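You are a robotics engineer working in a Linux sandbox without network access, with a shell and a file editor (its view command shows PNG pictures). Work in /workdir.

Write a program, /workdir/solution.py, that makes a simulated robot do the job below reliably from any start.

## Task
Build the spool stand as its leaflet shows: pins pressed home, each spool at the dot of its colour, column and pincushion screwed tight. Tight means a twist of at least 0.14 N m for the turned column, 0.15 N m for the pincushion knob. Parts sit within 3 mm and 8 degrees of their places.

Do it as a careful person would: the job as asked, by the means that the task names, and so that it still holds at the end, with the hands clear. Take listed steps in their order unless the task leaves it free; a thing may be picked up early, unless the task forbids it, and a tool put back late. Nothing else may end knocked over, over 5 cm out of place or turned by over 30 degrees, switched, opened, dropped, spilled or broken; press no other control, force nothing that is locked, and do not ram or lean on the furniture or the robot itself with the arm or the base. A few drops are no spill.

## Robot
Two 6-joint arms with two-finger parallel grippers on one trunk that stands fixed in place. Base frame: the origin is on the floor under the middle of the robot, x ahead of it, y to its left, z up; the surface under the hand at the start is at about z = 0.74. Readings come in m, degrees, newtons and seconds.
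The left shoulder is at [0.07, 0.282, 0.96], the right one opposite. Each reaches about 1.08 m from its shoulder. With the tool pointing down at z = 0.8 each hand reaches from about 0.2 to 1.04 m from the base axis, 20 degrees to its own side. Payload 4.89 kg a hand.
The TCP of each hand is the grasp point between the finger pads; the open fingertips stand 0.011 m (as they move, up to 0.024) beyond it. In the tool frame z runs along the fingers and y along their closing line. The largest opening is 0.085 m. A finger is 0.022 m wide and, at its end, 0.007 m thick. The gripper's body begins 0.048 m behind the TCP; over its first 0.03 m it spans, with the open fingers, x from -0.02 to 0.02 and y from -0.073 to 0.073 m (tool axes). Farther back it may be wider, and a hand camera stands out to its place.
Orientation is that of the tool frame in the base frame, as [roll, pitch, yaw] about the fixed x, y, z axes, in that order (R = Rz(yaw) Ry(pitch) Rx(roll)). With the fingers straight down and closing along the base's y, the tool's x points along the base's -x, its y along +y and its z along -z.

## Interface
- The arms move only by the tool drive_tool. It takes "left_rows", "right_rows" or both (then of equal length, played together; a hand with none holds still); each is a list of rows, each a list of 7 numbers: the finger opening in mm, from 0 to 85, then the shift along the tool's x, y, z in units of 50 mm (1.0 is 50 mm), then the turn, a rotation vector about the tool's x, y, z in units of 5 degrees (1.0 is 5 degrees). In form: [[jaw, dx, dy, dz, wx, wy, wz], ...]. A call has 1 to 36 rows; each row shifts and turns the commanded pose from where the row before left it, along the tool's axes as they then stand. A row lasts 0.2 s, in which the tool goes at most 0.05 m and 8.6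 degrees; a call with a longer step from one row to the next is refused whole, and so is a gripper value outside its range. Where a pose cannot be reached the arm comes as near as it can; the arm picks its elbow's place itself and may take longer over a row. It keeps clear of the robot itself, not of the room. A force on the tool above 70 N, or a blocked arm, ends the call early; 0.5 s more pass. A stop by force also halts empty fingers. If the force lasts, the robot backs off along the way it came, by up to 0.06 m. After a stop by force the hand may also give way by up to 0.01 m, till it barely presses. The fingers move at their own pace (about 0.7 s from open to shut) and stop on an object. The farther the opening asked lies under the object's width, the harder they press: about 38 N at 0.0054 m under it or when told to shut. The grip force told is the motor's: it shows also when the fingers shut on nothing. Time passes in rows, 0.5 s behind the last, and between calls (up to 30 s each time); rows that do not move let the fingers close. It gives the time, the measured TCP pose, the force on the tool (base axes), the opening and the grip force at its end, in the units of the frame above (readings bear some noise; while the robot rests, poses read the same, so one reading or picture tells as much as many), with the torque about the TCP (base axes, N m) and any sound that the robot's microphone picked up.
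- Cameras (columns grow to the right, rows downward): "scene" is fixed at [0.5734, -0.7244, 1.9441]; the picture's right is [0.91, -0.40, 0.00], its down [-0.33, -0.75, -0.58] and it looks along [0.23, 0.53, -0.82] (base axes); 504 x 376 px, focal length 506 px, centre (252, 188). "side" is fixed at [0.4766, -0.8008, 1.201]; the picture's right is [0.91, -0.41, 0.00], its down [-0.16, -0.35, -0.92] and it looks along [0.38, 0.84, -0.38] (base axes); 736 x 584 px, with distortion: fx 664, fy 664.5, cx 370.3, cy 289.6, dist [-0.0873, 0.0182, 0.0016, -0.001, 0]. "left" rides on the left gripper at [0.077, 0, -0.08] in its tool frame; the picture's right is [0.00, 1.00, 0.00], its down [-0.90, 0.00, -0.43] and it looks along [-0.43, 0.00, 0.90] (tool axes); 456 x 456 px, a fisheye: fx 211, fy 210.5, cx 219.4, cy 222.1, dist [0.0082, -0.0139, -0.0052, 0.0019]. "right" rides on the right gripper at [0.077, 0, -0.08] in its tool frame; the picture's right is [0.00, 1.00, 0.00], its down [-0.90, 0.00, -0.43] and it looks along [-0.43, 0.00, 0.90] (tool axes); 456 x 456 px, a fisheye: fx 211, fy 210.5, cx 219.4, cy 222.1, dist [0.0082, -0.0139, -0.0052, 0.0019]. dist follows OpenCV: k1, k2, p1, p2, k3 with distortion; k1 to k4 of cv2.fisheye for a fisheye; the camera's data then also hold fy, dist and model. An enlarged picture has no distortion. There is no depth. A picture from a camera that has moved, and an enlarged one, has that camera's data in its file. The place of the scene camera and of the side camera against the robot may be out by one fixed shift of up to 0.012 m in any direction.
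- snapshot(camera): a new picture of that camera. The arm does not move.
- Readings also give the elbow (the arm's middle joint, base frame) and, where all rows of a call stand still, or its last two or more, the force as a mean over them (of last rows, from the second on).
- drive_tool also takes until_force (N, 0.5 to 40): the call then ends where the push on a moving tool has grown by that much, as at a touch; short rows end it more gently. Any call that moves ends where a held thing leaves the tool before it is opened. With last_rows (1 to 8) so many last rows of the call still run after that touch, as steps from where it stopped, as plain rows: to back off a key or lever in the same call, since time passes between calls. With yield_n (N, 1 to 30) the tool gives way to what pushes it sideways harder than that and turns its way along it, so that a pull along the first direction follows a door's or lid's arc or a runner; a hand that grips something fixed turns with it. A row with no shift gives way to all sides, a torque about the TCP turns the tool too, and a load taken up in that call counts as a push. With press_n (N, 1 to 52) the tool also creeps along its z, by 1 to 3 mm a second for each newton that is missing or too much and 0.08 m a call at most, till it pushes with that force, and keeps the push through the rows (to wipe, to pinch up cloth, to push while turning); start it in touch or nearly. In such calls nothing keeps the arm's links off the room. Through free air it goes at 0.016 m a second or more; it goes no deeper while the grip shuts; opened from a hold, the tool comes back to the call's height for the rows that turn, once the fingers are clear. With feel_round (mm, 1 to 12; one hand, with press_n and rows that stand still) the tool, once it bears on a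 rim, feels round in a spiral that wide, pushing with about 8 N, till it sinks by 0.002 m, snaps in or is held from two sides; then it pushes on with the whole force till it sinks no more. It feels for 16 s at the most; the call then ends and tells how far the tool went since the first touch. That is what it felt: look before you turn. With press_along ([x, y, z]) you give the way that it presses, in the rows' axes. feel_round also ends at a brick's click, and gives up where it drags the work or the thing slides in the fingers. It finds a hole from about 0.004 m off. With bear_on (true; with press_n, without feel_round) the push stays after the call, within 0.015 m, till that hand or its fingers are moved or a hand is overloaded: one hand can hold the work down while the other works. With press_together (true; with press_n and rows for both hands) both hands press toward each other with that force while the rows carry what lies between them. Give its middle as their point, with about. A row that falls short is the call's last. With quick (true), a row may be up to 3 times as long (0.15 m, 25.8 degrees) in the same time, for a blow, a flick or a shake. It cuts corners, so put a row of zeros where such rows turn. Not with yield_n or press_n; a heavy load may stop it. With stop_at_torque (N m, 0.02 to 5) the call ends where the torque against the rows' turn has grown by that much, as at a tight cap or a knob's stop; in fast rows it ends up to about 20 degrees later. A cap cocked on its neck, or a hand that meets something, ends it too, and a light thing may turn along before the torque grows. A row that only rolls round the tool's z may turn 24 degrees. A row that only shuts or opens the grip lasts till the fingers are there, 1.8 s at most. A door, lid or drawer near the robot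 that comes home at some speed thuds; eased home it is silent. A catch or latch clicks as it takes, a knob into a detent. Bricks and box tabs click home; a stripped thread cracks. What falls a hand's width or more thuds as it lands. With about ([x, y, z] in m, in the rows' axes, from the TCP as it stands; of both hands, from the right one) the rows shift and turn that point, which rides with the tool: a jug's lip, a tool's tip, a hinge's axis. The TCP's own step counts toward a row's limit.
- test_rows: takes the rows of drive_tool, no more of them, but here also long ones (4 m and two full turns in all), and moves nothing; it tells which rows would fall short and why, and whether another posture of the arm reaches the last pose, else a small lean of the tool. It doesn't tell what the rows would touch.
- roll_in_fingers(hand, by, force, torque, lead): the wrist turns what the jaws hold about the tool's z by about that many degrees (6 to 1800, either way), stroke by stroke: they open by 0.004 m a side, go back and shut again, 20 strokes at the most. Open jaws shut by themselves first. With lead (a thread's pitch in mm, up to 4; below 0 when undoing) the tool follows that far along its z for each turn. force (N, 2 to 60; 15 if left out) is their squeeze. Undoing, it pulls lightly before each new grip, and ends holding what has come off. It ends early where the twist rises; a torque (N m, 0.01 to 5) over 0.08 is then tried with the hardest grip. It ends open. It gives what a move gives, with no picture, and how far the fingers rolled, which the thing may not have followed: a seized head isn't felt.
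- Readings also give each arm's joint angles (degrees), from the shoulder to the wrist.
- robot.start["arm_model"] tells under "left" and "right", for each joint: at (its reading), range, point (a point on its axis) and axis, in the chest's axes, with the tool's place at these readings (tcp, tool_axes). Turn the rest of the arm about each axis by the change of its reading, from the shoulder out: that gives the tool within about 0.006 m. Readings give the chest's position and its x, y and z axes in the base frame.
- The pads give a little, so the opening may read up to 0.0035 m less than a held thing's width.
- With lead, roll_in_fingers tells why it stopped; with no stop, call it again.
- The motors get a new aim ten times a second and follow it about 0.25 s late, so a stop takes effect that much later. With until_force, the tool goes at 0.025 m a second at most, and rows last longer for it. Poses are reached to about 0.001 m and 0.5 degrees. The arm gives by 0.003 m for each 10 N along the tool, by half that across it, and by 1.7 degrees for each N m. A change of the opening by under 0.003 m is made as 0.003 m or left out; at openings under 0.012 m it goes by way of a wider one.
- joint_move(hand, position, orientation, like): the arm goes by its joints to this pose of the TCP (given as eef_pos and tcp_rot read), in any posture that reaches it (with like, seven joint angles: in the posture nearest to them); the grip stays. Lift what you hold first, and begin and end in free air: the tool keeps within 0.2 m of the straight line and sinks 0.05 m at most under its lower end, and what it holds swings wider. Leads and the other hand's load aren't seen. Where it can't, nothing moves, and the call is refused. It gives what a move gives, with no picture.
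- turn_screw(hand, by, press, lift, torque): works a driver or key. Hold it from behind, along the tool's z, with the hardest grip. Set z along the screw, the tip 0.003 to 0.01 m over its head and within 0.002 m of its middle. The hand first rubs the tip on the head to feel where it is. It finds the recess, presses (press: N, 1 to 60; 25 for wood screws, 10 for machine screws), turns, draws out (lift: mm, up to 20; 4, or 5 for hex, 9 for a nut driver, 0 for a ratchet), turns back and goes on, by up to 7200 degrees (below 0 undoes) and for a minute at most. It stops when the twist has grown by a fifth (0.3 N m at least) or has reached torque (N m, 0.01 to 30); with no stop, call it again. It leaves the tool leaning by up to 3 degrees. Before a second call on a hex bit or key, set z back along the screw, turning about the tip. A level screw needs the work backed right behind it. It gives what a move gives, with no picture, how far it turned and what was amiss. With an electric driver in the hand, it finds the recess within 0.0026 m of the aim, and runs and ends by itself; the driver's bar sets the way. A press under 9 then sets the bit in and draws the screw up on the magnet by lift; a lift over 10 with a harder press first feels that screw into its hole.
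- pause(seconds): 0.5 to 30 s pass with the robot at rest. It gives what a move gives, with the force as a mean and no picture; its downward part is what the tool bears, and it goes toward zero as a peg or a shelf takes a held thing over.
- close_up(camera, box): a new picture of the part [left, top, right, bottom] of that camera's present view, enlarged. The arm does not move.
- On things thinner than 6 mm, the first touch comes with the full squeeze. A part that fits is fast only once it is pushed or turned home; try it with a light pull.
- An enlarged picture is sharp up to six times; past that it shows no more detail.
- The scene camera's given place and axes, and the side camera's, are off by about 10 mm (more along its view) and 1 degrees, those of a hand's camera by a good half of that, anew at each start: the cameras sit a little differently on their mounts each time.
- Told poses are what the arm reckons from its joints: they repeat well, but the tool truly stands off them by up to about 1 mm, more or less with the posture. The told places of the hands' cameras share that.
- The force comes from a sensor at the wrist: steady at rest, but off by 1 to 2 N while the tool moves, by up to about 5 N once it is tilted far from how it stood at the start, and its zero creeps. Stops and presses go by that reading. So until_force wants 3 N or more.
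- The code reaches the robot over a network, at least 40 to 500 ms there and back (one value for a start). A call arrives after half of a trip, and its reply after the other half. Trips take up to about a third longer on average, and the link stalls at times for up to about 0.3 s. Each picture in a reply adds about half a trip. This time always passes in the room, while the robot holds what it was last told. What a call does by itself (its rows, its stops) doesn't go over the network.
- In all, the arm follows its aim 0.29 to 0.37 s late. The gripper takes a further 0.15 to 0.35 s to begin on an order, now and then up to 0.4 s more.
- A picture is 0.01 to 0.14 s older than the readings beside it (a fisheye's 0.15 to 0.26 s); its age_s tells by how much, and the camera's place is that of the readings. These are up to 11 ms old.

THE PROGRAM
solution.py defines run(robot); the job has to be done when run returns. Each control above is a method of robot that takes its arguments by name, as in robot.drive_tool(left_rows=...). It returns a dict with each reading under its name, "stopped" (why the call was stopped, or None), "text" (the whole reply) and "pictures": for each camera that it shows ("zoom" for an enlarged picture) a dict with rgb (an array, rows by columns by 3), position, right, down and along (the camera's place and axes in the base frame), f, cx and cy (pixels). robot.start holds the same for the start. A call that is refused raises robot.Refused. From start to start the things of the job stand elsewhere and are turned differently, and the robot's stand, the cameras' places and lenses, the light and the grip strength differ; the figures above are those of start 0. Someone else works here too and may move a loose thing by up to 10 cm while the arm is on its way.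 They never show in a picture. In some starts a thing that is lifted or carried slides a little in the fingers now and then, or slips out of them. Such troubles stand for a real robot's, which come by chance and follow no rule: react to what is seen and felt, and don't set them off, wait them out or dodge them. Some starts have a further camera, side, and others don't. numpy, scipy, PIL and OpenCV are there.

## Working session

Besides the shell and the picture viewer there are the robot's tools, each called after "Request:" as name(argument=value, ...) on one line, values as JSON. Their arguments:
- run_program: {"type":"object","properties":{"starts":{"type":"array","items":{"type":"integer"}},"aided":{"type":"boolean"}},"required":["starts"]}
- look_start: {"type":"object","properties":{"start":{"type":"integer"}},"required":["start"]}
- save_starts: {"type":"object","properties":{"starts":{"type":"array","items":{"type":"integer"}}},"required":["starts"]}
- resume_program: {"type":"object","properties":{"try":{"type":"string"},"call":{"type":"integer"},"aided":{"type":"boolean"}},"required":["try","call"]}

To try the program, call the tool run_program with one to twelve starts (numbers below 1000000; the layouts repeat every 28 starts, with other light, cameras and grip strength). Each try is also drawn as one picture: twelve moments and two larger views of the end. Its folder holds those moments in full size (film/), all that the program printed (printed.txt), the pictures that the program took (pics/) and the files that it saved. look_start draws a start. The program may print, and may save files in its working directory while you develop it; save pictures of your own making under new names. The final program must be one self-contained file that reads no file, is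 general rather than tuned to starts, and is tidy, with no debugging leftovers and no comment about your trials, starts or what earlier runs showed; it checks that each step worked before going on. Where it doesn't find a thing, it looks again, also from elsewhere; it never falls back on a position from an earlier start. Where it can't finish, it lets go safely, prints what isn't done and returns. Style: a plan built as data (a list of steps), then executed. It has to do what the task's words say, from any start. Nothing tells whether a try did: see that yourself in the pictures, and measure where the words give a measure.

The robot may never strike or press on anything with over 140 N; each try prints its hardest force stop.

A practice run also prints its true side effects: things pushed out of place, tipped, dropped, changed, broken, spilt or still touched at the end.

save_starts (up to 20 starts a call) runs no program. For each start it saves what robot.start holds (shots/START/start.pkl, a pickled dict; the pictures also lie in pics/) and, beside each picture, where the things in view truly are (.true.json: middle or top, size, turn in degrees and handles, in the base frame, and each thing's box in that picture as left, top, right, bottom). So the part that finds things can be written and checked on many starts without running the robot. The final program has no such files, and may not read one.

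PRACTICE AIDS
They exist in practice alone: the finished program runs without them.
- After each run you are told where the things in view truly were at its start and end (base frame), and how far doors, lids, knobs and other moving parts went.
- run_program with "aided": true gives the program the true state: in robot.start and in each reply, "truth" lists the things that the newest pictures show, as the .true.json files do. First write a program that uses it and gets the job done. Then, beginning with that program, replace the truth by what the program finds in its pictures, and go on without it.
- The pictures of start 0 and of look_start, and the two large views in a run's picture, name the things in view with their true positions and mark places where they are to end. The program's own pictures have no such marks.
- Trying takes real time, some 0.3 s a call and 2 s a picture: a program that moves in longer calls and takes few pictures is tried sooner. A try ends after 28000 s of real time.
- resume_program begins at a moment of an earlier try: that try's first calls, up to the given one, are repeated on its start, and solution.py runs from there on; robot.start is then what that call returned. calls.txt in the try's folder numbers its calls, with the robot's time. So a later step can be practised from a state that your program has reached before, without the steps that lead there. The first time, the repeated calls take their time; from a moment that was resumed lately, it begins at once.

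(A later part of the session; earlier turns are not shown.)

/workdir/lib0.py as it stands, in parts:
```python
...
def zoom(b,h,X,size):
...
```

Request:
run_program(starts=[640,638,646,647,648,649,650,651,652,653,654,655], aided=false)

```text
start 640: the program ran to its end; ended at 1290 s after 513 calls; force stops 0; side effects: none; picture: runs/032_start640/film.png
truly, at the start (base frame, m): spool stand base middle [0.717, 0.0, 0.758], turned 34.0 degrees; red quilting spool middle [0.923, -0.337, 0.765], turned 164.0 degrees; yellow quilting spool middle [0.879, -0.11, 0.765], turned 170.0 degrees; green quilting spool middle [0.867, -0.376, 0.765], turned 160.0 degrees; blue quilting spool middle [0.825, -0.168, 0.765], turned 169.0 degrees; pink quilting spool middle [0.784, -0.299, 0.765], turned -87.0 degrees; bobbin deck middle [0.968, 0.339, 0.753], turned -161.0 degrees; steel thimble middle [0.926, 0.038, 0.751], turned -92.0 degrees; full bobbin middle [0.624, -0.298, 0.746], turned -94.0 degrees; full bobbin middle [0.642, -0.186, 0.746], turned 82.0 degrees; turned column middle [0.918, 0.172, 0.756], turned 121.0 degrees; pincushion knob middle [1.057, -0.423, 0.759], turned 92.0 degrees; brass spool pin middle [0.778, 0.331, 0.781], turned 167.0 degrees; brass spool pin middle [0.769, 0.292, 0.781], turned 167.0 degrees; brass spool pin middle [0.76, 0.253, 0.781], turned 167.0 degrees; brass spool pin middle [0.752, 0.214, 0.781], turned 167.0 degrees
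truly, at the end (base frame, m): spool stand base middle [0.72, 0.001, 0.758], turned 33.0 degrees; red quilting spool middle [0.749, -0.045, 0.789], turned -103.0 degrees; yellow quilting spool middle [0.772, 0.015, 0.789], turned -160.0 degrees; green quilting spool middle [0.723, 0.055, 0.789], turned 97.0 degrees; blue quilting spool middle [0.669, 0.02, 0.789], turned 163.0 degrees; pink quilting spool middle [0.686, -0.041, 0.789], turned -35.0 degrees; bobbin deck middle [0.72, 0.0, 0.892], turned 33.0 degrees; steel thimble middle [0.743, -0.036, 0.898], turned -45.0 degrees; full bobbin middle [0.678, -0.002, 0.893], turned -91.0 degrees; full bobbin middle [0.74, 0.038, 0.893], turned 130.0 degrees; turned column middle [0.72, 0.001, 0.84], turned -27.0 degrees; pincushion knob middle [0.72, 0.001, 0.924], turned 76.0 degrees; brass spool pin middle [0.749, -0.045, 0.785], turned -177.0 degrees; brass spool pin middle [0.772, 0.015, 0.785], turned 104.0 degrees; brass spool pin middle [0.723, 0.055, 0.785], turned 176.0 degrees; brass spool pin middle [0.669, 0.02, 0.785], turned -141.0 degrees
deck: the fingers missed the deck
The spool stand is built.

start 638: the program ran to its end; ended at 1677 s after 626 calls; force stops 0; side effects: none; picture: runs/032_start638/film.png
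truly, at the start (base frame, m): spool stand base middle [0.796, 0.052, 0.758], turned -1.0 degrees; red quilting spool middle [0.936, -0.316, 0.765], turned 45.0 degrees; yellow quilting spool middle [0.754, -0.117, 0.765], turned -68.0 degrees; green quilting spool middle [0.822, -0.242, 0.765], turned -173.0 degrees; blue quilting spool middle [0.861, -0.094, 0.765], turned 44.0 degrees; pink quilting spool middle [0.705, -0.191, 0.765], turned -20.0 degrees; bobbin deck middle [0.939, 0.332, 0.753], turned 97.0 degrees; steel thimble middle [0.777, -0.172, 0.751], turned -167.0 degrees; full bobbin middle [1.017, -0.249, 0.746], turned 49.0 degrees; full bobbin middle [0.9, -0.242, 0.746], turned 21.0 degrees; turned column middle [1.025, 0.176, 0.756], turned -50.0 degrees; pincushion knob middle [0.957, 0.02, 0.759], turned 135.0 degrees; brass spool pin middle [0.729, 0.391, 0.781], turned -159.0 degrees; brass spool pin middle [0.743, 0.353, 0.781], turned -159.0 degrees; brass spool pin middle [0.757, 0.316, 0.781], turned -159.0 degrees; brass spool pin middle [0.771, 0.278, 0.781], turned -159.0 degrees
truly, at the end (base frame, m): spool stand base middle [0.743, -0.002, 0.758], turned -2.0 degrees; red quilting spool middle [0.741, -0.056, 0.789], turned 93.0 degrees; yellow quilting spool middle [0.794, -0.021, 0.789], turned -133.0 degrees; green quilting spool middle [0.776, 0.04, 0.789], turned -151.0 degrees; blue quilting spool middle [0.712, 0.043, 0.789], turned 5.0 degrees; pink quilting spool middle [0.691, -0.017, 0.789], turned -19.0 degrees; bobbin deck middle [0.743, -0.003, 0.892], turned -2.0 degrees; steel thimble middle [0.741, -0.045, 0.898], turned -94.0 degrees; full bobbin middle [0.707, 0.02, 0.893], turned 17.0 degrees; full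 bobbin middle [0.781, 0.018, 0.893], turned 45.0 degrees; turned column middle [0.743, -0.002, 0.84], turned -25.0 degrees; pincushion knob middle [0.743, -0.002, 0.924], turned 141.0 degrees; brass spool pin middle [0.691, -0.017, 0.785], turned -180.0 degrees; brass spool pin middle [0.713, 0.043, 0.785], turned 94.0 degrees; brass spool pin middle [0.776, 0.04, 0.785], turned 165.0 degrees; brass spool pin middle [0.794, -0.021, 0.785], turned 115.0 degrees
column: the column slipped out of the fingers
knob: the knob slipped out of the fingers
knob: the knob slipped out of the fingers
bobbin 1: the bobbin 1 slipped out of the fingers
The spool stand is built.

start 646: the program ran to its end; ended at 1426 s after 515 calls; force stops 0; side effects: none; picture: runs/032_start646/film.png
truly, at the start (base frame, m): spool stand base middle [0.762, 0.018, 0.758], turned 22.0 degrees; red quilting spool middle [0.913, -0.179, 0.765], turned -140.0 degrees; yellow quilting spool middle [0.765, -0.166, 0.765], turned -72.0 degrees; green quilting spool middle [0.796, -0.331, 0.765], turned 24.0 degrees; blue quilting spool middle [0.843, -0.201, 0.765], turned -162.0 degrees; pink quilting spool middle [0.738, -0.259, 0.765], turned 175.0 degrees; bobbin deck middle [0.989, 0.298, 0.753], turned -9.0 degrees; steel thimble middle [0.852, -0.258, 0.751], turned 26.0 degrees; full bobbin middle [0.915, -0.347, 0.746], turned 39.0 degrees; full bobbin middle [0.666, -0.223, 0.746], turned 132.0 degrees; turned column middle [0.934, 0.15, 0.756], turned -161.0 degrees; pincushion knob middle [0.924, -0.094, 0.759], turned 5.0 degrees; brass spool pin middle [0.66, 0.331, 0.781], turned 168.0 degrees; brass spool pin middle [0.652, 0.292, 0.781], turned 168.0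 degrees; brass spool pin middle [0.643, 0.253, 0.781], turned 168.0 degrees; brass spool pin middle [0.635, 0.214, 0.781], turned 168.0 degrees
truly, at the end (base frame, m): spool stand base middle [0.739, 0.002, 0.758], turned 21.0 degrees; red quilting spool middle [0.759, -0.048, 0.789], turned -58.0 degrees; yellow quilting spool middle [0.793, 0.005, 0.789], turned -54.0 degrees; green quilting spool middle [0.753, 0.055, 0.789], turned -51.0 degrees; blue quilting spool middle [0.693, 0.031, 0.789], turned -165.0 degrees; pink quilting spool middle [0.697, -0.033, 0.789], turned -146.0 degrees; bobbin deck middle [0.738, 0.002, 0.892], turned 21.0 degrees; steel thimble middle [0.754, -0.039, 0.898], turned -44.0 degrees; full bobbin middle [0.696, 0.009, 0.893], turned 30.0 degrees; full bobbin middle [0.766, 0.036, 0.893], turned -177.0 degrees; turned column middle [0.739, 0.002, 0.84], turned 28.0 degrees; pincushion knob middle [0.739, 0.002, 0.924], turned -7.0 degrees; brass spool pin middle [0.759, -0.049, 0.785], turned 171.0 degrees; brass spool pin middle [0.793, 0.005, 0.785], turned -116.0 degrees; brass spool pin middle [0.752, 0.054, 0.785], turned 15.0 degrees; brass spool pin middle [0.693, 0.031, 0.785], turned 88.0 degrees
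deck: the deck slipped out of the fingers
The spool stand is built.

start 647: the program ran to its end; ended at 1558 s after 502 calls; force stops 0; side effects: none; picture: runs/032_start647/film.png
truly, at the start (base frame, m): spool stand base middle [0.863, -0.13, 0.758], turned -85.0 degrees; red quilting spool middle [0.878, -0.371, 0.765], turned -163.0 degrees; yellow quilting spool middle [0.687, -0.117, 0.765], turned -156.0 degrees; green quilting spool middle [0.573, -0.285, 0.765], turned 33.0 degrees; blue quilting spool middle [0.853, -0.276, 0.765], turned 171.0 degrees; pink quilting spool middle [0.727, -0.283, 0.765], turned 94.0 degrees; bobbin deck middle [0.898, 0.32, 0.753], turned -122.0 degrees; steel thimble middle [0.926, -0.439, 0.751], turned -82.0 degrees; full bobbin middle [1.071, -0.417, 0.746], turned 150.0 degrees; full bobbin middle [1.002, -0.295, 0.746], turned -166.0 degrees; turned column middle [0.978, 0.099, 0.756], turned 77.0 degrees; pincushion knob middle [0.787, 0.061, 0.759], turned -86.0 degrees; brass spool pin middle [0.648, 0.222, 0.781], turned 173.0 degrees; brass spool pin middle [0.643, 0.182, 0.781], turned 173.0 degrees; brass spool pin middle [0.638, 0.142, 0.781], turned 173.0 degrees; brass spool pin middle [0.633, 0.103, 0.781], turned 173.0 degrees
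truly, at the end (base frame, m): spool stand base middle [0.701, -0.063, 0.758], turned -87.0 degrees; red quilting spool middle [0.647, -0.066, 0.789], turned -145.0 degrees; yellow quilting spool middle [0.687, -0.115, 0.789], turned -95.0 degrees; green quilting spool middle [0.747, -0.092, 0.789], turned -180.0 degrees; blue quilting spool middle [0.743, -0.028, 0.789], turned 60.0 degrees; pink quilting spool middle [0.681, -0.012, 0.789], turned 25.0 degrees; bobbin deck middle [0.701, -0.063, 0.892], turned -87.0 degrees; steel thimble middle [0.659, -0.065, 0.898], turned -64.0 degrees; full bobbin middle [0.721, -0.025, 0.893], turned 48.0 degrees; full bobbin middle [0.724, -0.098, 0.893], turned -42.0 degrees; turned column middle [0.701, -0.063, 0.84], turned 140.0 degrees; pincushion knob middle [0.701, -0.063, 0.924], turned -116.0 degrees; brass spool pin middle [0.647, -0.066, 0.785], turned -147.0 degrees; brass spool pin middle [0.688, -0.115, 0.785], turned -75.0 degrees; brass spool pin middle [0.747, -0.092, 0.785], turned -153.0 degrees; brass spool pin middle [0.743, -0.028, 0.785], turned -21.0 degrees
The spool stand is built.

start 648: the program ran to its end; ended at 1225 s after 503 calls; force stops 0; side effects: none; picture: runs/032_start648/film.png
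truly, at the start (base frame, m): spool stand base middle [0.681, -0.037, 0.758], turned -26.0 degrees; red quilting spool middle [0.781, -0.41, 0.765], turned -13.0 degrees; yellow quilting spool middle [0.659, -0.22, 0.765], turned 120.0 degrees; green quilting spool middle [0.761, -0.506, 0.765], turned 139.0 degrees; blue quilting spool middle [0.748, -0.211, 0.765], turned -39.0 degrees; pink quilting spool middle [0.695, -0.362, 0.765], turned -160.0 degrees; bobbin deck middle [1.014, 0.336, 0.753], turned -127.0 degrees; steel thimble middle [0.821, -0.117, 0.751], turned -55.0 degrees; full bobbin middle [0.804, -0.262, 0.746], turned -107.0 degrees; full bobbin middle [0.851, 0.003, 0.746], turned -49.0 degrees; turned column middle [0.935, 0.064, 0.756], turned -122.0 degrees; pincushion knob middle [0.911, -0.083, 0.759], turned -105.0 degrees; brass spool pin middle [0.79, 0.305, 0.781], turned 167.0 degrees; brass spool pin middle [0.781, 0.266, 0.781], turned 167.0 degrees; brass spool pin middle [0.772, 0.227, 0.781], turned 167.0 degrees; brass spool pin middle [0.764, 0.188, 0.781], turned 167.0 degrees
truly, at the end (base frame, m): spool stand base middle [0.68, -0.039, 0.758], turned -26.0 degrees; red quilting spool middle [0.656, -0.088, 0.789], turned 36.0 degrees; yellow quilting spool middle [0.719, -0.077, 0.789], turned -104.0 degrees; green quilting spool middle [0.727, -0.014, 0.789], turned 32.0 degrees; blue quilting spool middle [0.67, 0.014, 0.789], turned -88.0 degrees; pink quilting spool middle [0.626, -0.032, 0.789], turned -168.0 degrees; bobbin deck middle [0.68, -0.04, 0.892], turned -26.0 degrees; steel thimble middle [0.661, -0.078, 0.898], turned -7.0 degrees; full bobbin middle [0.656, -0.004, 0.893], turned -160.0 degrees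; full bobbin middle [0.723, -0.037, 0.893], turned 30.0 degrees; turned column middle [0.68, -0.039, 0.84], turned -163.0 degrees; pincushion knob middle [0.68, -0.039, 0.924], turned -120.0 degrees; brass spool pin middle [0.656, -0.088, 0.785], turned -86.0 degrees; brass spool pin middle [0.719, -0.077, 0.785], turned -14.0 degrees; brass spool pin middle [0.728, -0.014, 0.785], turned 118.0 degrees; brass spool pin middle [0.67, 0.014, 0.785], turned -170.0 degrees
bobbin 2: the fingers missed the bobbin 2
The spool stand is built.

start 649: the program ran to its end; ended at 1247 s after 483 calls; force stops 0; side effects: none; picture: runs/032_start649/film.png
truly, at the start (base frame, m): spool stand base middle [0.739, 0.009, 0.758], turned -77.0 degrees; red quilting spool middle [0.734, -0.202, 0.765], turned -172.0 degrees; yellow quilting spool middle [0.751, -0.139, 0.765], turned 86.0 degrees; green quilting spool middle [0.636, -0.322, 0.765], turned -14.0 degrees; blue quilting spool middle [0.885, -0.181, 0.765], turned 166.0 degrees; pink quilting spool middle [0.833, -0.29, 0.765], turned -133.0 degrees; bobbin deck middle [1.0, 0.173, 0.753], turned 169.0 degrees; steel thimble middle [0.821, -0.41, 0.751], turned -114.0 degrees; full bobbin middle [0.994, -0.26, 0.746], turned 94.0 degrees; full bobbin middle [0.868, -0.391, 0.746], turned -53.0 degrees; turned column middle [0.9, -0.064, 0.756], turned -102.0 degrees; pincushion knob middle [0.904, -0.307, 0.759], turned -5.0 degrees; brass spool pin middle [0.877, 0.318, 0.781], turned 142.0 degrees; brass spool pin middle [0.852, 0.286, 0.781], turned 142.0 degrees; brass spool pin middle [0.827, 0.255, 0.781], turned 142.0 degrees; brass spool pin middle [0.802, 0.224, 0.781],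 turned 142.0 degrees
truly, at the end (base frame, m): spool stand base middle [0.741, 0.008, 0.758], turned -79.0 degrees; red quilting spool middle [0.688, -0.003, 0.789], turned -146.0 degrees; yellow quilting spool middle [0.735, -0.046, 0.789], turned -161.0 degrees; green quilting spool middle [0.79, -0.015, 0.789], turned -7.0 degrees; blue quilting spool middle [0.779, 0.047, 0.789], turned -177.0 degrees; pink quilting spool middle [0.715, 0.054, 0.789], turned 167.0 degrees; bobbin deck middle [0.742, 0.007, 0.892], turned -79.0 degrees; steel thimble middle [0.699, -0.001, 0.898], turned -88.0 degrees; full bobbin middle [0.77, -0.025, 0.893], turned -135.0 degrees; full bobbin middle [0.755, 0.048, 0.893], turned 33.0 degrees; turned column middle [0.741, 0.008, 0.84], turned -154.0 degrees; pincushion knob middle [0.741, 0.008, 0.924], turned 2.0 degrees; brass spool pin middle [0.688, -0.003, 0.785], turned 71.0 degrees; brass spool pin middle [0.735, -0.046, 0.785], turned 143.0 degrees; brass spool pin middle [0.79, -0.015, 0.785], turned -70.0 degrees; brass spool pin middle [0.778, 0.047, 0.785], turned -13.0 degrees
The spool stand is built.

start 650: the program ran to its end; ended at 1408 s after 529 calls; force stops 0; side effects: none; picture: runs/032_start650/film.png
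truly, at the start (base frame, m): spool stand base middle [0.88, -0.012, 0.758], turned -104.0 degrees; red quilting spool middle [0.891, -0.307, 0.765], turned -105.0 degrees; yellow quilting spool middle [0.712, 0.022, 0.765], turned -171.0 degrees; green quilting spool middle [0.712, -0.358, 0.765], turned -84.0 degrees; blue quilting spool middle [0.716, -0.141, 0.765], turned 178.0 degrees; pink quilting spool middle [0.744, -0.233, 0.765], turned -106.0 degrees; bobbin deck middle [0.869, 0.328, 0.753], turned -154.0 degrees; steel thimble middle [0.659, -0.167, 0.751], turned -115.0 degrees; full bobbin middle [0.809, -0.403, 0.746], turned -115.0 degrees; full bobbin middle [0.667, -0.26, 0.746], turned -160.0 degrees; turned column middle [1.026, 0.197, 0.756], turned -166.0 degrees; pincushion knob middle [0.897, -0.175, 0.759], turned -3.0 degrees; brass spool pin middle [0.726, 0.309, 0.781], turned 176.0 degrees; brass spool pin middle [0.723, 0.269, 0.781], turned 176.0 degrees; brass spool pin middle [0.721, 0.229, 0.781], turned 176.0 degrees; brass spool pin middle [0.718, 0.189, 0.781], turned 176.0 degrees
truly, at the end (base frame, m): spool stand base middle [0.741, 0.0, 0.758], turned -106.0 degrees; red quilting spool middle [0.689, 0.015, 0.789], turned -91.0 degrees; yellow quilting spool middle [0.711, -0.044, 0.789], turned -144.0 degrees; green quilting spool middle [0.775, -0.043, 0.789], turned 44.0 degrees; blue quilting spool middle [0.791, 0.019, 0.789], turned 154.0 degrees; pink quilting spool middle [0.739, 0.055, 0.789], turned 167.0 degrees; bobbin deck middle [0.741, 0.0, 0.892], turned -107.0 degrees; steel thimble middle [0.7, 0.012, 0.898], turned -146.0 degrees; full bobbin middle [0.772, 0.03, 0.893], turned -56.0 degrees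; full bobbin middle [0.751, -0.042, 0.893], turned 123.0 degrees; turned column middle [0.741, 0.0, 0.84], turned 15.0 degrees; pincushion knob middle [0.741, 0.0, 0.924], turned -6.0 degrees; brass spool pin middle [0.739, 0.055, 0.785], turned 122.0 degrees; brass spool pin middle [0.792, 0.019, 0.785], turned -10.0 degrees; brass spool pin middle [0.774, -0.042, 0.785], turned -142.0 degrees; brass spool pin middle [0.711, -0.044, 0.785], turned 146.0 degrees
deck: the deck is not on its seat
The spool stand is built.

start 651: the program ran to its end; ended at 1286 s after 504 calls; force stops 0; side effects: none; picture: runs/032_start651/film.png
truly, at the start (base frame, m): spool stand base middle [0.711, 0.001, 0.758], turned 57.0 degrees; red quilting spool middle [0.861, -0.286, 0.765], turned -60.0 degrees; yellow quilting spool middle [0.785, -0.202, 0.765], turned 70.0 degrees; green quilting spool middle [0.826, -0.365, 0.765], turned 20.0 degrees; blue quilting spool middle [0.927, -0.197, 0.765], turned 124.0 degrees; pink quilting spool middle [0.662, -0.174, 0.765], turned 169.0 degrees; bobbin deck middle [0.968, 0.326, 0.753], turned 10.0 degrees; steel thimble middle [0.793, -0.269, 0.751], turned 142.0 degrees; full bobbin middle [0.601, -0.186, 0.746], turned -171.0 degrees; full bobbin middle [0.615, -0.311, 0.746], turned 100.0 degrees; turned column middle [0.913, 0.195, 0.756], turned 24.0 degrees; pincushion knob middle [0.951, -0.024, 0.759], turned -38.0 degrees; brass spool pin middle [0.715, 0.313, 0.781], turned -158.0 degrees; brass spool pin middle [0.731, 0.276, 0.781], turned -158.0 degrees; brass spool pin middle [0.746, 0.239, 0.781], turned -158.0 degrees; brass spool pin middle [0.761, 0.202, 0.781], turned -158.0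 degrees
truly, at the end (base frame, m): spool stand base middle [0.713, -0.001, 0.758], turned 55.0 degrees; red quilting spool middle [0.758, -0.032, 0.789], turned 55.0 degrees; yellow quilting spool middle [0.756, 0.032, 0.789], turned 78.0 degrees; green quilting spool middle [0.695, 0.051, 0.789], turned -21.0 degrees; blue quilting spool middle [0.659, -0.001, 0.789], turned 155.0 degrees; pink quilting spool middle [0.697, -0.053, 0.789], turned -133.0 degrees; bobbin deck middle [0.714, 0.0, 0.892], turned 55.0 degrees; steel thimble middle [0.749, -0.025, 0.898], turned 108.0 degrees; full bobbin middle [0.717, 0.043, 0.893], turned -106.0 degrees; full bobbin middle [0.675, -0.019, 0.893], turned 125.0 degrees; turned column middle [0.713, -0.001, 0.84], turned -11.0 degrees; pincushion knob middle [0.713, -0.001, 0.924], turned -46.0 degrees; brass spool pin middle [0.697, -0.052, 0.785], turned -123.0 degrees; brass spool pin middle [0.659, -0.001, 0.785], turned -120.0 degrees; brass spool pin middle [0.696, 0.05, 0.785], turned -115.0 degrees; brass spool pin middle [0.757, 0.032, 0.785], turned 175.0 degrees
The spool stand is built.

start 652: the program ran to its end; ended at 1513 s after 548 calls; force stops 0; side effects: none; picture: runs/032_start652/film.png
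truly, at the start (base frame, m): spool stand base middle [0.629, 0.061, 0.758], turned -111.0 degrees; red quilting spool middle [0.824, -0.308, 0.765], turned 12.0 degrees; yellow quilting spool middle [0.853, -0.116, 0.765], turned 15.0 degrees; green quilting spool middle [0.818, -0.399, 0.765], turned -134.0 degrees; blue quilting spool middle [0.786, -0.193, 0.765], turned 170.0 degrees; pink quilting spool middle [0.703, -0.26, 0.765], turned 52.0 degrees; bobbin deck middle [0.877, 0.401, 0.753], turned 68.0 degrees; steel thimble middle [0.82, 0.032, 0.751], turned 133.0 degrees; full bobbin middle [0.913, -0.345, 0.746], turned -111.0 degrees; full bobbin middle [0.759, -0.25, 0.746], turned 111.0 degrees; turned column middle [0.944, 0.074, 0.756], turned 114.0 degrees; pincushion knob middle [0.695, -0.386, 0.759], turned -132.0 degrees; brass spool pin middle [0.803, 0.249, 0.781], turned -170.0 degrees; brass spool pin middle [0.81, 0.21, 0.781], turned -170.0 degrees; brass spool pin middle [0.817, 0.171, 0.781], turned -170.0 degrees; brass spool pin middle [0.824, 0.131, 0.781], turned -170.0 degrees
truly, at the end (base frame, m): spool stand base middle [0.635, 0.058, 0.758], turned -114.0 degrees; red quilting spool middle [0.585, 0.08, 0.789], turned 19.0 degrees; yellow quilting spool middle [0.599, 0.017, 0.789], turned 48.0 degrees; green quilting spool middle [0.662, 0.011, 0.789], turned 1.0 degrees; blue quilting spool middle [0.688, 0.069, 0.789], turned 2.0 degrees; pink quilting spool middle [0.64, 0.112, 0.789], turned -43.0 degrees; bobbin deck middle [0.635, 0.057, 0.892], turned -114.0 degrees; steel thimble middle [0.596, 0.075, 0.898], turned 34.0 degrees; full bobbin middle [0.639, 0.014, 0.893], turned -15.0 degrees; full bobbin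 middle [0.67, 0.083, 0.893], turned 147.0 degrees; turned column middle [0.635, 0.058, 0.84], turned 51.0 degrees; pincushion knob middle [0.635, 0.058, 0.924], turned -117.0 degrees; brass spool pin middle [0.64, 0.112, 0.785], turned 129.0 degrees; brass spool pin middle [0.687, 0.07, 0.785], turned 132.0 degrees; brass spool pin middle [0.662, 0.011, 0.785], turned 0.0 degrees; brass spool pin middle [0.599, 0.018, 0.785], turned -72.0 degrees
yellow spool: the fingers missed the yellow spool
The spool stand is built.

start 653: the program ran to its end; ended at 1397 s after 518 calls; force stops 0; side effects: none; picture: runs/032_start653/film.png
truly, at the start (base frame, m): spool stand base middle [0.738, 0.088, 0.758], turned 131.0 degrees; red quilting spool middle [0.974, -0.153, 0.765], turned 119.0 degrees; yellow quilting spool middle [0.735, -0.069, 0.765], turned 62.0 degrees; green quilting spool middle [0.806, -0.209, 0.765], turned 3.0 degrees; blue quilting spool middle [0.87, -0.102, 0.765], turned -170.0 degrees; pink quilting spool middle [0.676, -0.155, 0.765], turned 16.0 degrees; bobbin deck middle [0.957, 0.374, 0.753], turned 17.0 degrees; steel thimble middle [0.855, -0.335, 0.751], turned 15.0 degrees; full bobbin middle [0.937, -0.02, 0.746], turned -114.0 degrees; full bobbin middle [0.649, -0.073, 0.746], turned -159.0 degrees; turned column middle [0.977, 0.174, 0.756], turned -127.0 degrees; pincushion knob middle [0.629, -0.267, 0.759], turned -113.0 degrees; brass spool pin middle [0.764, 0.422, 0.781], turned -168.0 degrees; brass spool pin middle [0.773, 0.383, 0.781], turned -168.0 degrees; brass spool pin middle [0.781, 0.344, 0.781], turned -168.0 degrees; brass spool pin middle [0.79, 0.305, 0.781], turned -168.0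 degrees
truly, at the end (base frame, m): spool stand base middle [0.702, 0.06, 0.758], turned 133.0 degrees; red quilting spool middle [0.741, 0.097, 0.789], turned 41.0 degrees; yellow quilting spool middle [0.679, 0.11, 0.789], turned 57.0 degrees; green quilting spool middle [0.648, 0.054, 0.789], turned 25.0 degrees; blue quilting spool middle [0.692, 0.008, 0.789], turned -112.0 degrees; pink quilting spool middle [0.749, 0.034, 0.789], turned 152.0 degrees; bobbin deck middle [0.702, 0.061, 0.892], turned 133.0 degrees; steel thimble middle [0.734, 0.09, 0.898], turned 58.0 degrees; full bobbin middle [0.712, 0.019, 0.893], turned -26.0 degrees; full bobbin middle [0.661, 0.074, 0.893], turned -144.0 degrees; turned column middle [0.702, 0.06, 0.84], turned -16.0 degrees; pincushion knob middle [0.702, 0.06, 0.924], turned -103.0 degrees; brass spool pin middle [0.749, 0.034, 0.785], turned -59.0 degrees; brass spool pin middle [0.692, 0.007, 0.785], turned 169.0 degrees; brass spool pin middle [0.648, 0.054, 0.785], turned 97.0 degrees; brass spool pin middle [0.679, 0.109, 0.785], turned 85.0 degrees
deck: the fingers missed the deck
The spool stand is built.

start 654: the program ran to its end; ended at 1461 s after 543 calls; force stops 0; side effects: none; picture: runs/032_start654/film.png
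truly, at the start (base frame, m): spool stand base middle [0.747, -0.01, 0.758], turned 94.0 degrees; red quilting spool middle [0.958, -0.402, 0.765], turned -36.0 degrees; yellow quilting spool middle [0.891, -0.029, 0.765], turned 18.0 degrees; green quilting spool middle [0.819, -0.482, 0.765], turned -138.0 degrees; blue quilting spool middle [0.787, -0.181, 0.765], turned -23.0 degrees; pink quilting spool middle [0.773, -0.328, 0.765], turned 0.0 degrees; bobbin deck middle [0.91, 0.343, 0.753], turned 21.0 degrees; steel thimble middle [0.976, -0.043, 0.751], turned -43.0 degrees; full bobbin middle [1.048, -0.111, 0.746], turned -124.0 degrees; full bobbin middle [0.702, -0.396, 0.746], turned 32.0 degrees; turned column middle [0.963, 0.128, 0.756], turned -1.0 degrees; pincushion knob middle [1.03, -0.178, 0.759], turned -59.0 degrees; brass spool pin middle [0.738, 0.329, 0.781], turned -165.0 degrees; brass spool pin middle [0.748, 0.29, 0.781], turned -165.0 degrees; brass spool pin middle [0.758, 0.252, 0.781], turned -165.0 degrees; brass spool pin middle [0.769, 0.213, 0.781], turned -165.0 degrees
truly, at the end (base frame, m): spool stand base middle [0.747, -0.011, 0.758], turned 92.0 degrees; red quilting spool middle [0.802, -0.009, 0.789], turned 117.0 degrees; yellow quilting spool middle [0.763, 0.041, 0.789], turned -73.0 degrees; green quilting spool middle [0.702, 0.02, 0.789], turned -128.0 degrees; blue quilting spool middle [0.706, -0.044, 0.789], turned 0.0 degrees; pink quilting spool middle [0.766, -0.062, 0.789], turned 110.0 degrees; bobbin deck middle [0.747, -0.011, 0.892], turned 92.0 degrees; steel thimble middle [0.79, -0.009, 0.898], turned -85.0 degrees; full bobbin middle [0.727, -0.049, 0.893], turned -77.0 degrees; full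 bobbin middle [0.724, 0.025, 0.893], turned -11.0 degrees; turned column middle [0.747, -0.011, 0.84], turned -16.0 degrees; pincushion knob middle [0.747, -0.011, 0.924], turned -74.0 degrees; brass spool pin middle [0.766, -0.061, 0.785], turned -86.0 degrees; brass spool pin middle [0.705, -0.044, 0.785], turned 128.0 degrees; brass spool pin middle [0.703, 0.019, 0.785], turned -109.0 degrees; brass spool pin middle [0.762, 0.041, 0.785], turned -166.0 degrees
red spool: the red spool is not where it was
The spool stand is built.

start 655: the program ran to its end; ended at 1472 s after 505 calls; force stops 0; side effects: none; picture: runs/032_start655/film.png
truly, at the start (base frame, m): spool stand base middle [0.886, 0.061, 0.758], turned 66.0 degrees; red quilting spool middle [0.788, -0.215, 0.765], turned 174.0 degrees; yellow quilting spool middle [0.737, 0.061, 0.765], turned 102.0 degrees; green quilting spool middle [0.667, -0.281, 0.765], turned 171.0 degrees; blue quilting spool middle [0.855, -0.092, 0.765], turned -40.0 degrees; pink quilting spool middle [0.648, -0.093, 0.765], turned 152.0 degrees; bobbin deck middle [1.013, 0.381, 0.753], turned 98.0 degrees; steel thimble middle [0.99, -0.335, 0.751], turned 130.0 degrees; full bobbin middle [0.856, -0.292, 0.746], turned -146.0 degrees; full bobbin middle [0.648, 0.116, 0.746], turned 116.0 degrees; turned column middle [0.996, 0.262, 0.756], turned 155.0 degrees; pincushion knob middle [0.955, -0.28, 0.759], turned -95.0 degrees; brass spool pin middle [0.841, 0.463, 0.781], turned 174.0 degrees; brass spool pin middle [0.836, 0.424, 0.781], turned 174.0 degrees; brass spool pin middle [0.832, 0.384, 0.781], turned 174.0 degrees; brass spool pin middle [0.828, 0.344, 0.781], turned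 174.0 degrees
truly, at the end (base frame, m): spool stand base middle [0.741, 0.001, 0.758], turned 64.0 degrees; red quilting spool middle [0.79, -0.022, 0.789], turned -62.0 degrees; yellow quilting spool middle [0.779, 0.04, 0.789], turned 88.0 degrees; green quilting spool middle [0.716, 0.049, 0.789], turned 139.0 degrees; blue quilting spool middle [0.688, -0.008, 0.789], turned -30.0 degrees; pink quilting spool middle [0.734, -0.053, 0.789], turned -141.0 degrees; bobbin deck middle [0.741, 0.002, 0.892], turned 64.0 degrees; steel thimble middle [0.779, -0.018, 0.898], turned -76.0 degrees; full bobbin middle [0.705, -0.023, 0.893], turned -112.0 degrees; full bobbin middle [0.738, 0.045, 0.893], turned 179.0 degrees; turned column middle [0.741, 0.001, 0.84], turned 48.0 degrees; pincushion knob middle [0.741, 0.001, 0.924], turned -95.0 degrees; brass spool pin middle [0.79, -0.022, 0.785], turned -71.0 degrees; brass spool pin middle [0.779, 0.04, 0.785], turned -14.0 degrees; brass spool pin middle [0.716, 0.049, 0.785], turned -153.0 degrees; brass spool pin middle [0.688, -0.008, 0.785], turned -140.0 degrees
The spool stand is built.
```

```bash
cd /workdir; for d in runs/032_start*; do cmp -s solution.py $d/solution.py && s=same || s=DIFFERS; echo "$d $s: $(tr '\n' '|' < $d/printed.txt)"; done; wc -l solution.py; awk 'length>120' solution.py; grep -n "open(\|pickle\|imwrite\|truth\|_wrap" solution.py; ls runs/032_start646/film | tr '\n' ' '; python - <<'E'
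import cv2,glob,numpy as np
ims=[]
for s in (640,638,646,647,648,649,650,651,652,653,654,655):
    fs=sorted(glob.glob(f'runs/032_start{s}/pics/*zoom.png'),key=lambda f:int(f.split('/')[-1].split('_')[0]))
    im=cv2.imread(f'runs/032_start{s}/film.png'); im=im[600:,:640]; im=cv2.resize(im,(640,400)); cv2.putText(im,str(s),(5,24),0,.8,(0,0,255),2); ims.append(im)
cv2.imwrite('tmp/m.jpg',np.vstack([np.hstack(ims[i:i+3]) for i in range(0,12,3)]),[1,90])
E
```

```text
runs/032_start638 same: column: the column slipped out of the fingers|knob: the knob slipped out of the fingers|knob: the knob slipped out of the fingers|bobbin 1: the bobbin 1 slipped out of the fingers|The spool stand is built.|
runs/032_start640 same: deck: the fingers missed the deck|The spool stand is built.|
runs/032_start646 same: deck: the deck slipped out of the fingers|The spool stand is built.|
runs/032_start647 same: The spool stand is built.|
runs/032_start648 same: bobbin 2: the fingers missed the bobbin 2|The spool stand is built.|
runs/032_start649 same: The spool stand is built.|
runs/032_start650 same: deck: the deck is not on its seat|The spool stand is built.|
runs/032_start651 same: The spool stand is built.|
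runs/032_start652 same: yellow spool: the fingers missed the yellow spool|The spool stand is built.|
runs/032_start653 same: deck: the fingers missed the deck|The spool stand is built.|
runs/032_start654 same: red spool: the red spool is not where it was|The spool stand is built.|
runs/032_start655 same: The spool stand is built.|
1873 solution.py
00_0s.png 01_67s.png 02_96s.png 03_145s.png 04_255s.png 05_317s.png 06_466s.png 07_583s.png 08_804s.png 09_1117s.png 10_1241s.png 11_1426s.png 
```

View /workdir/tmp/m.jpg

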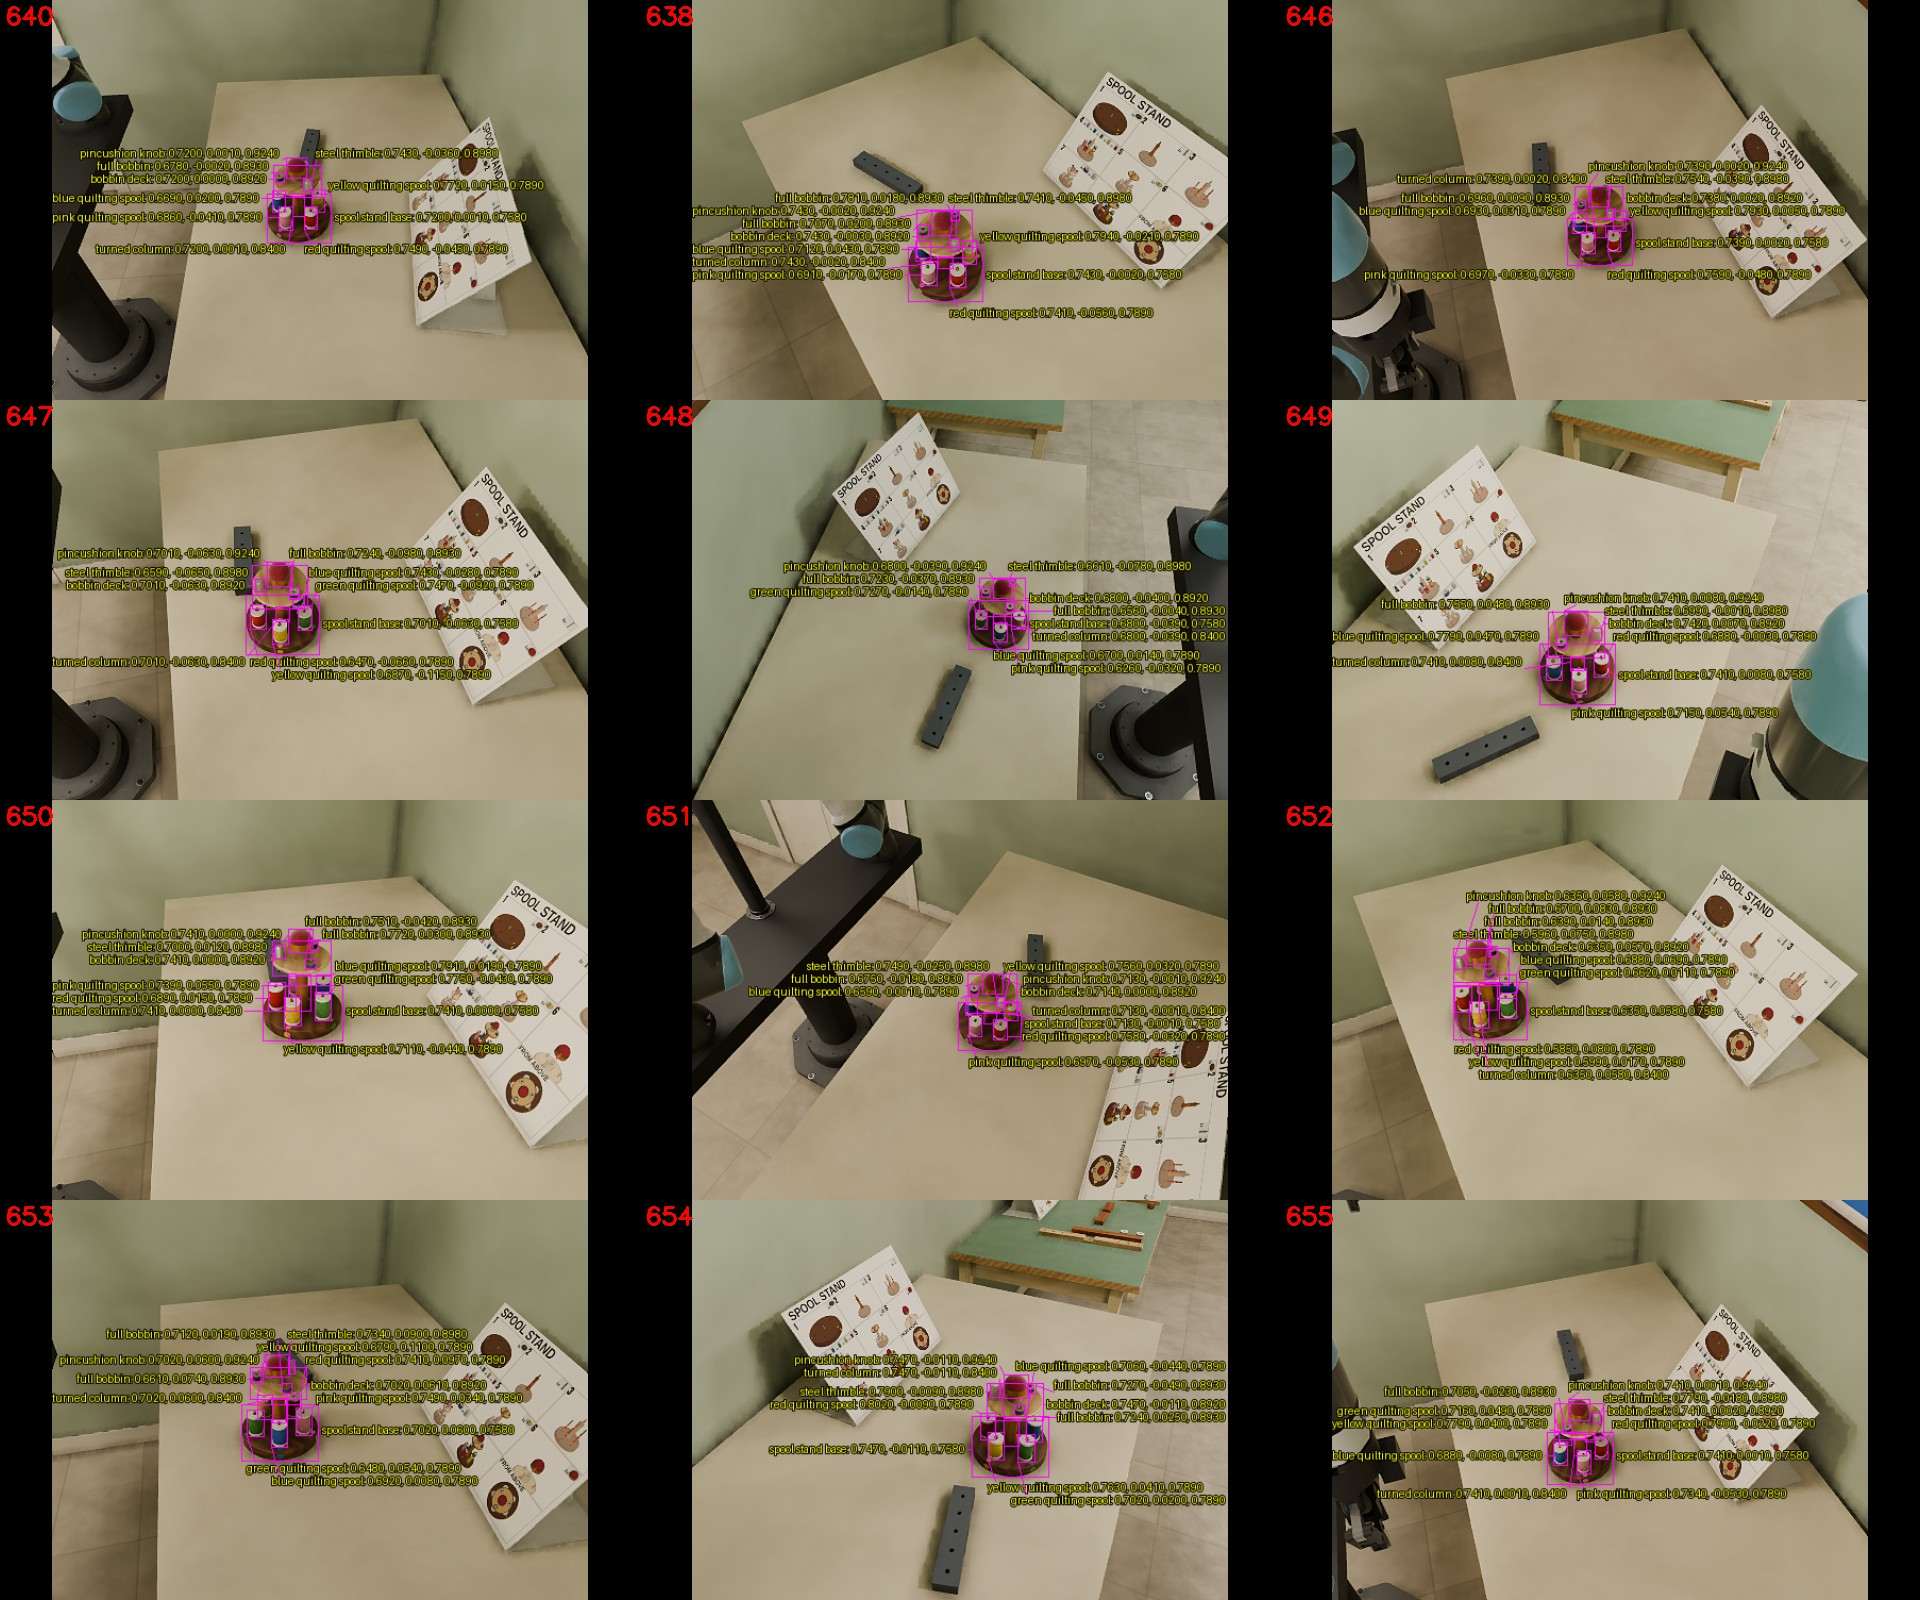

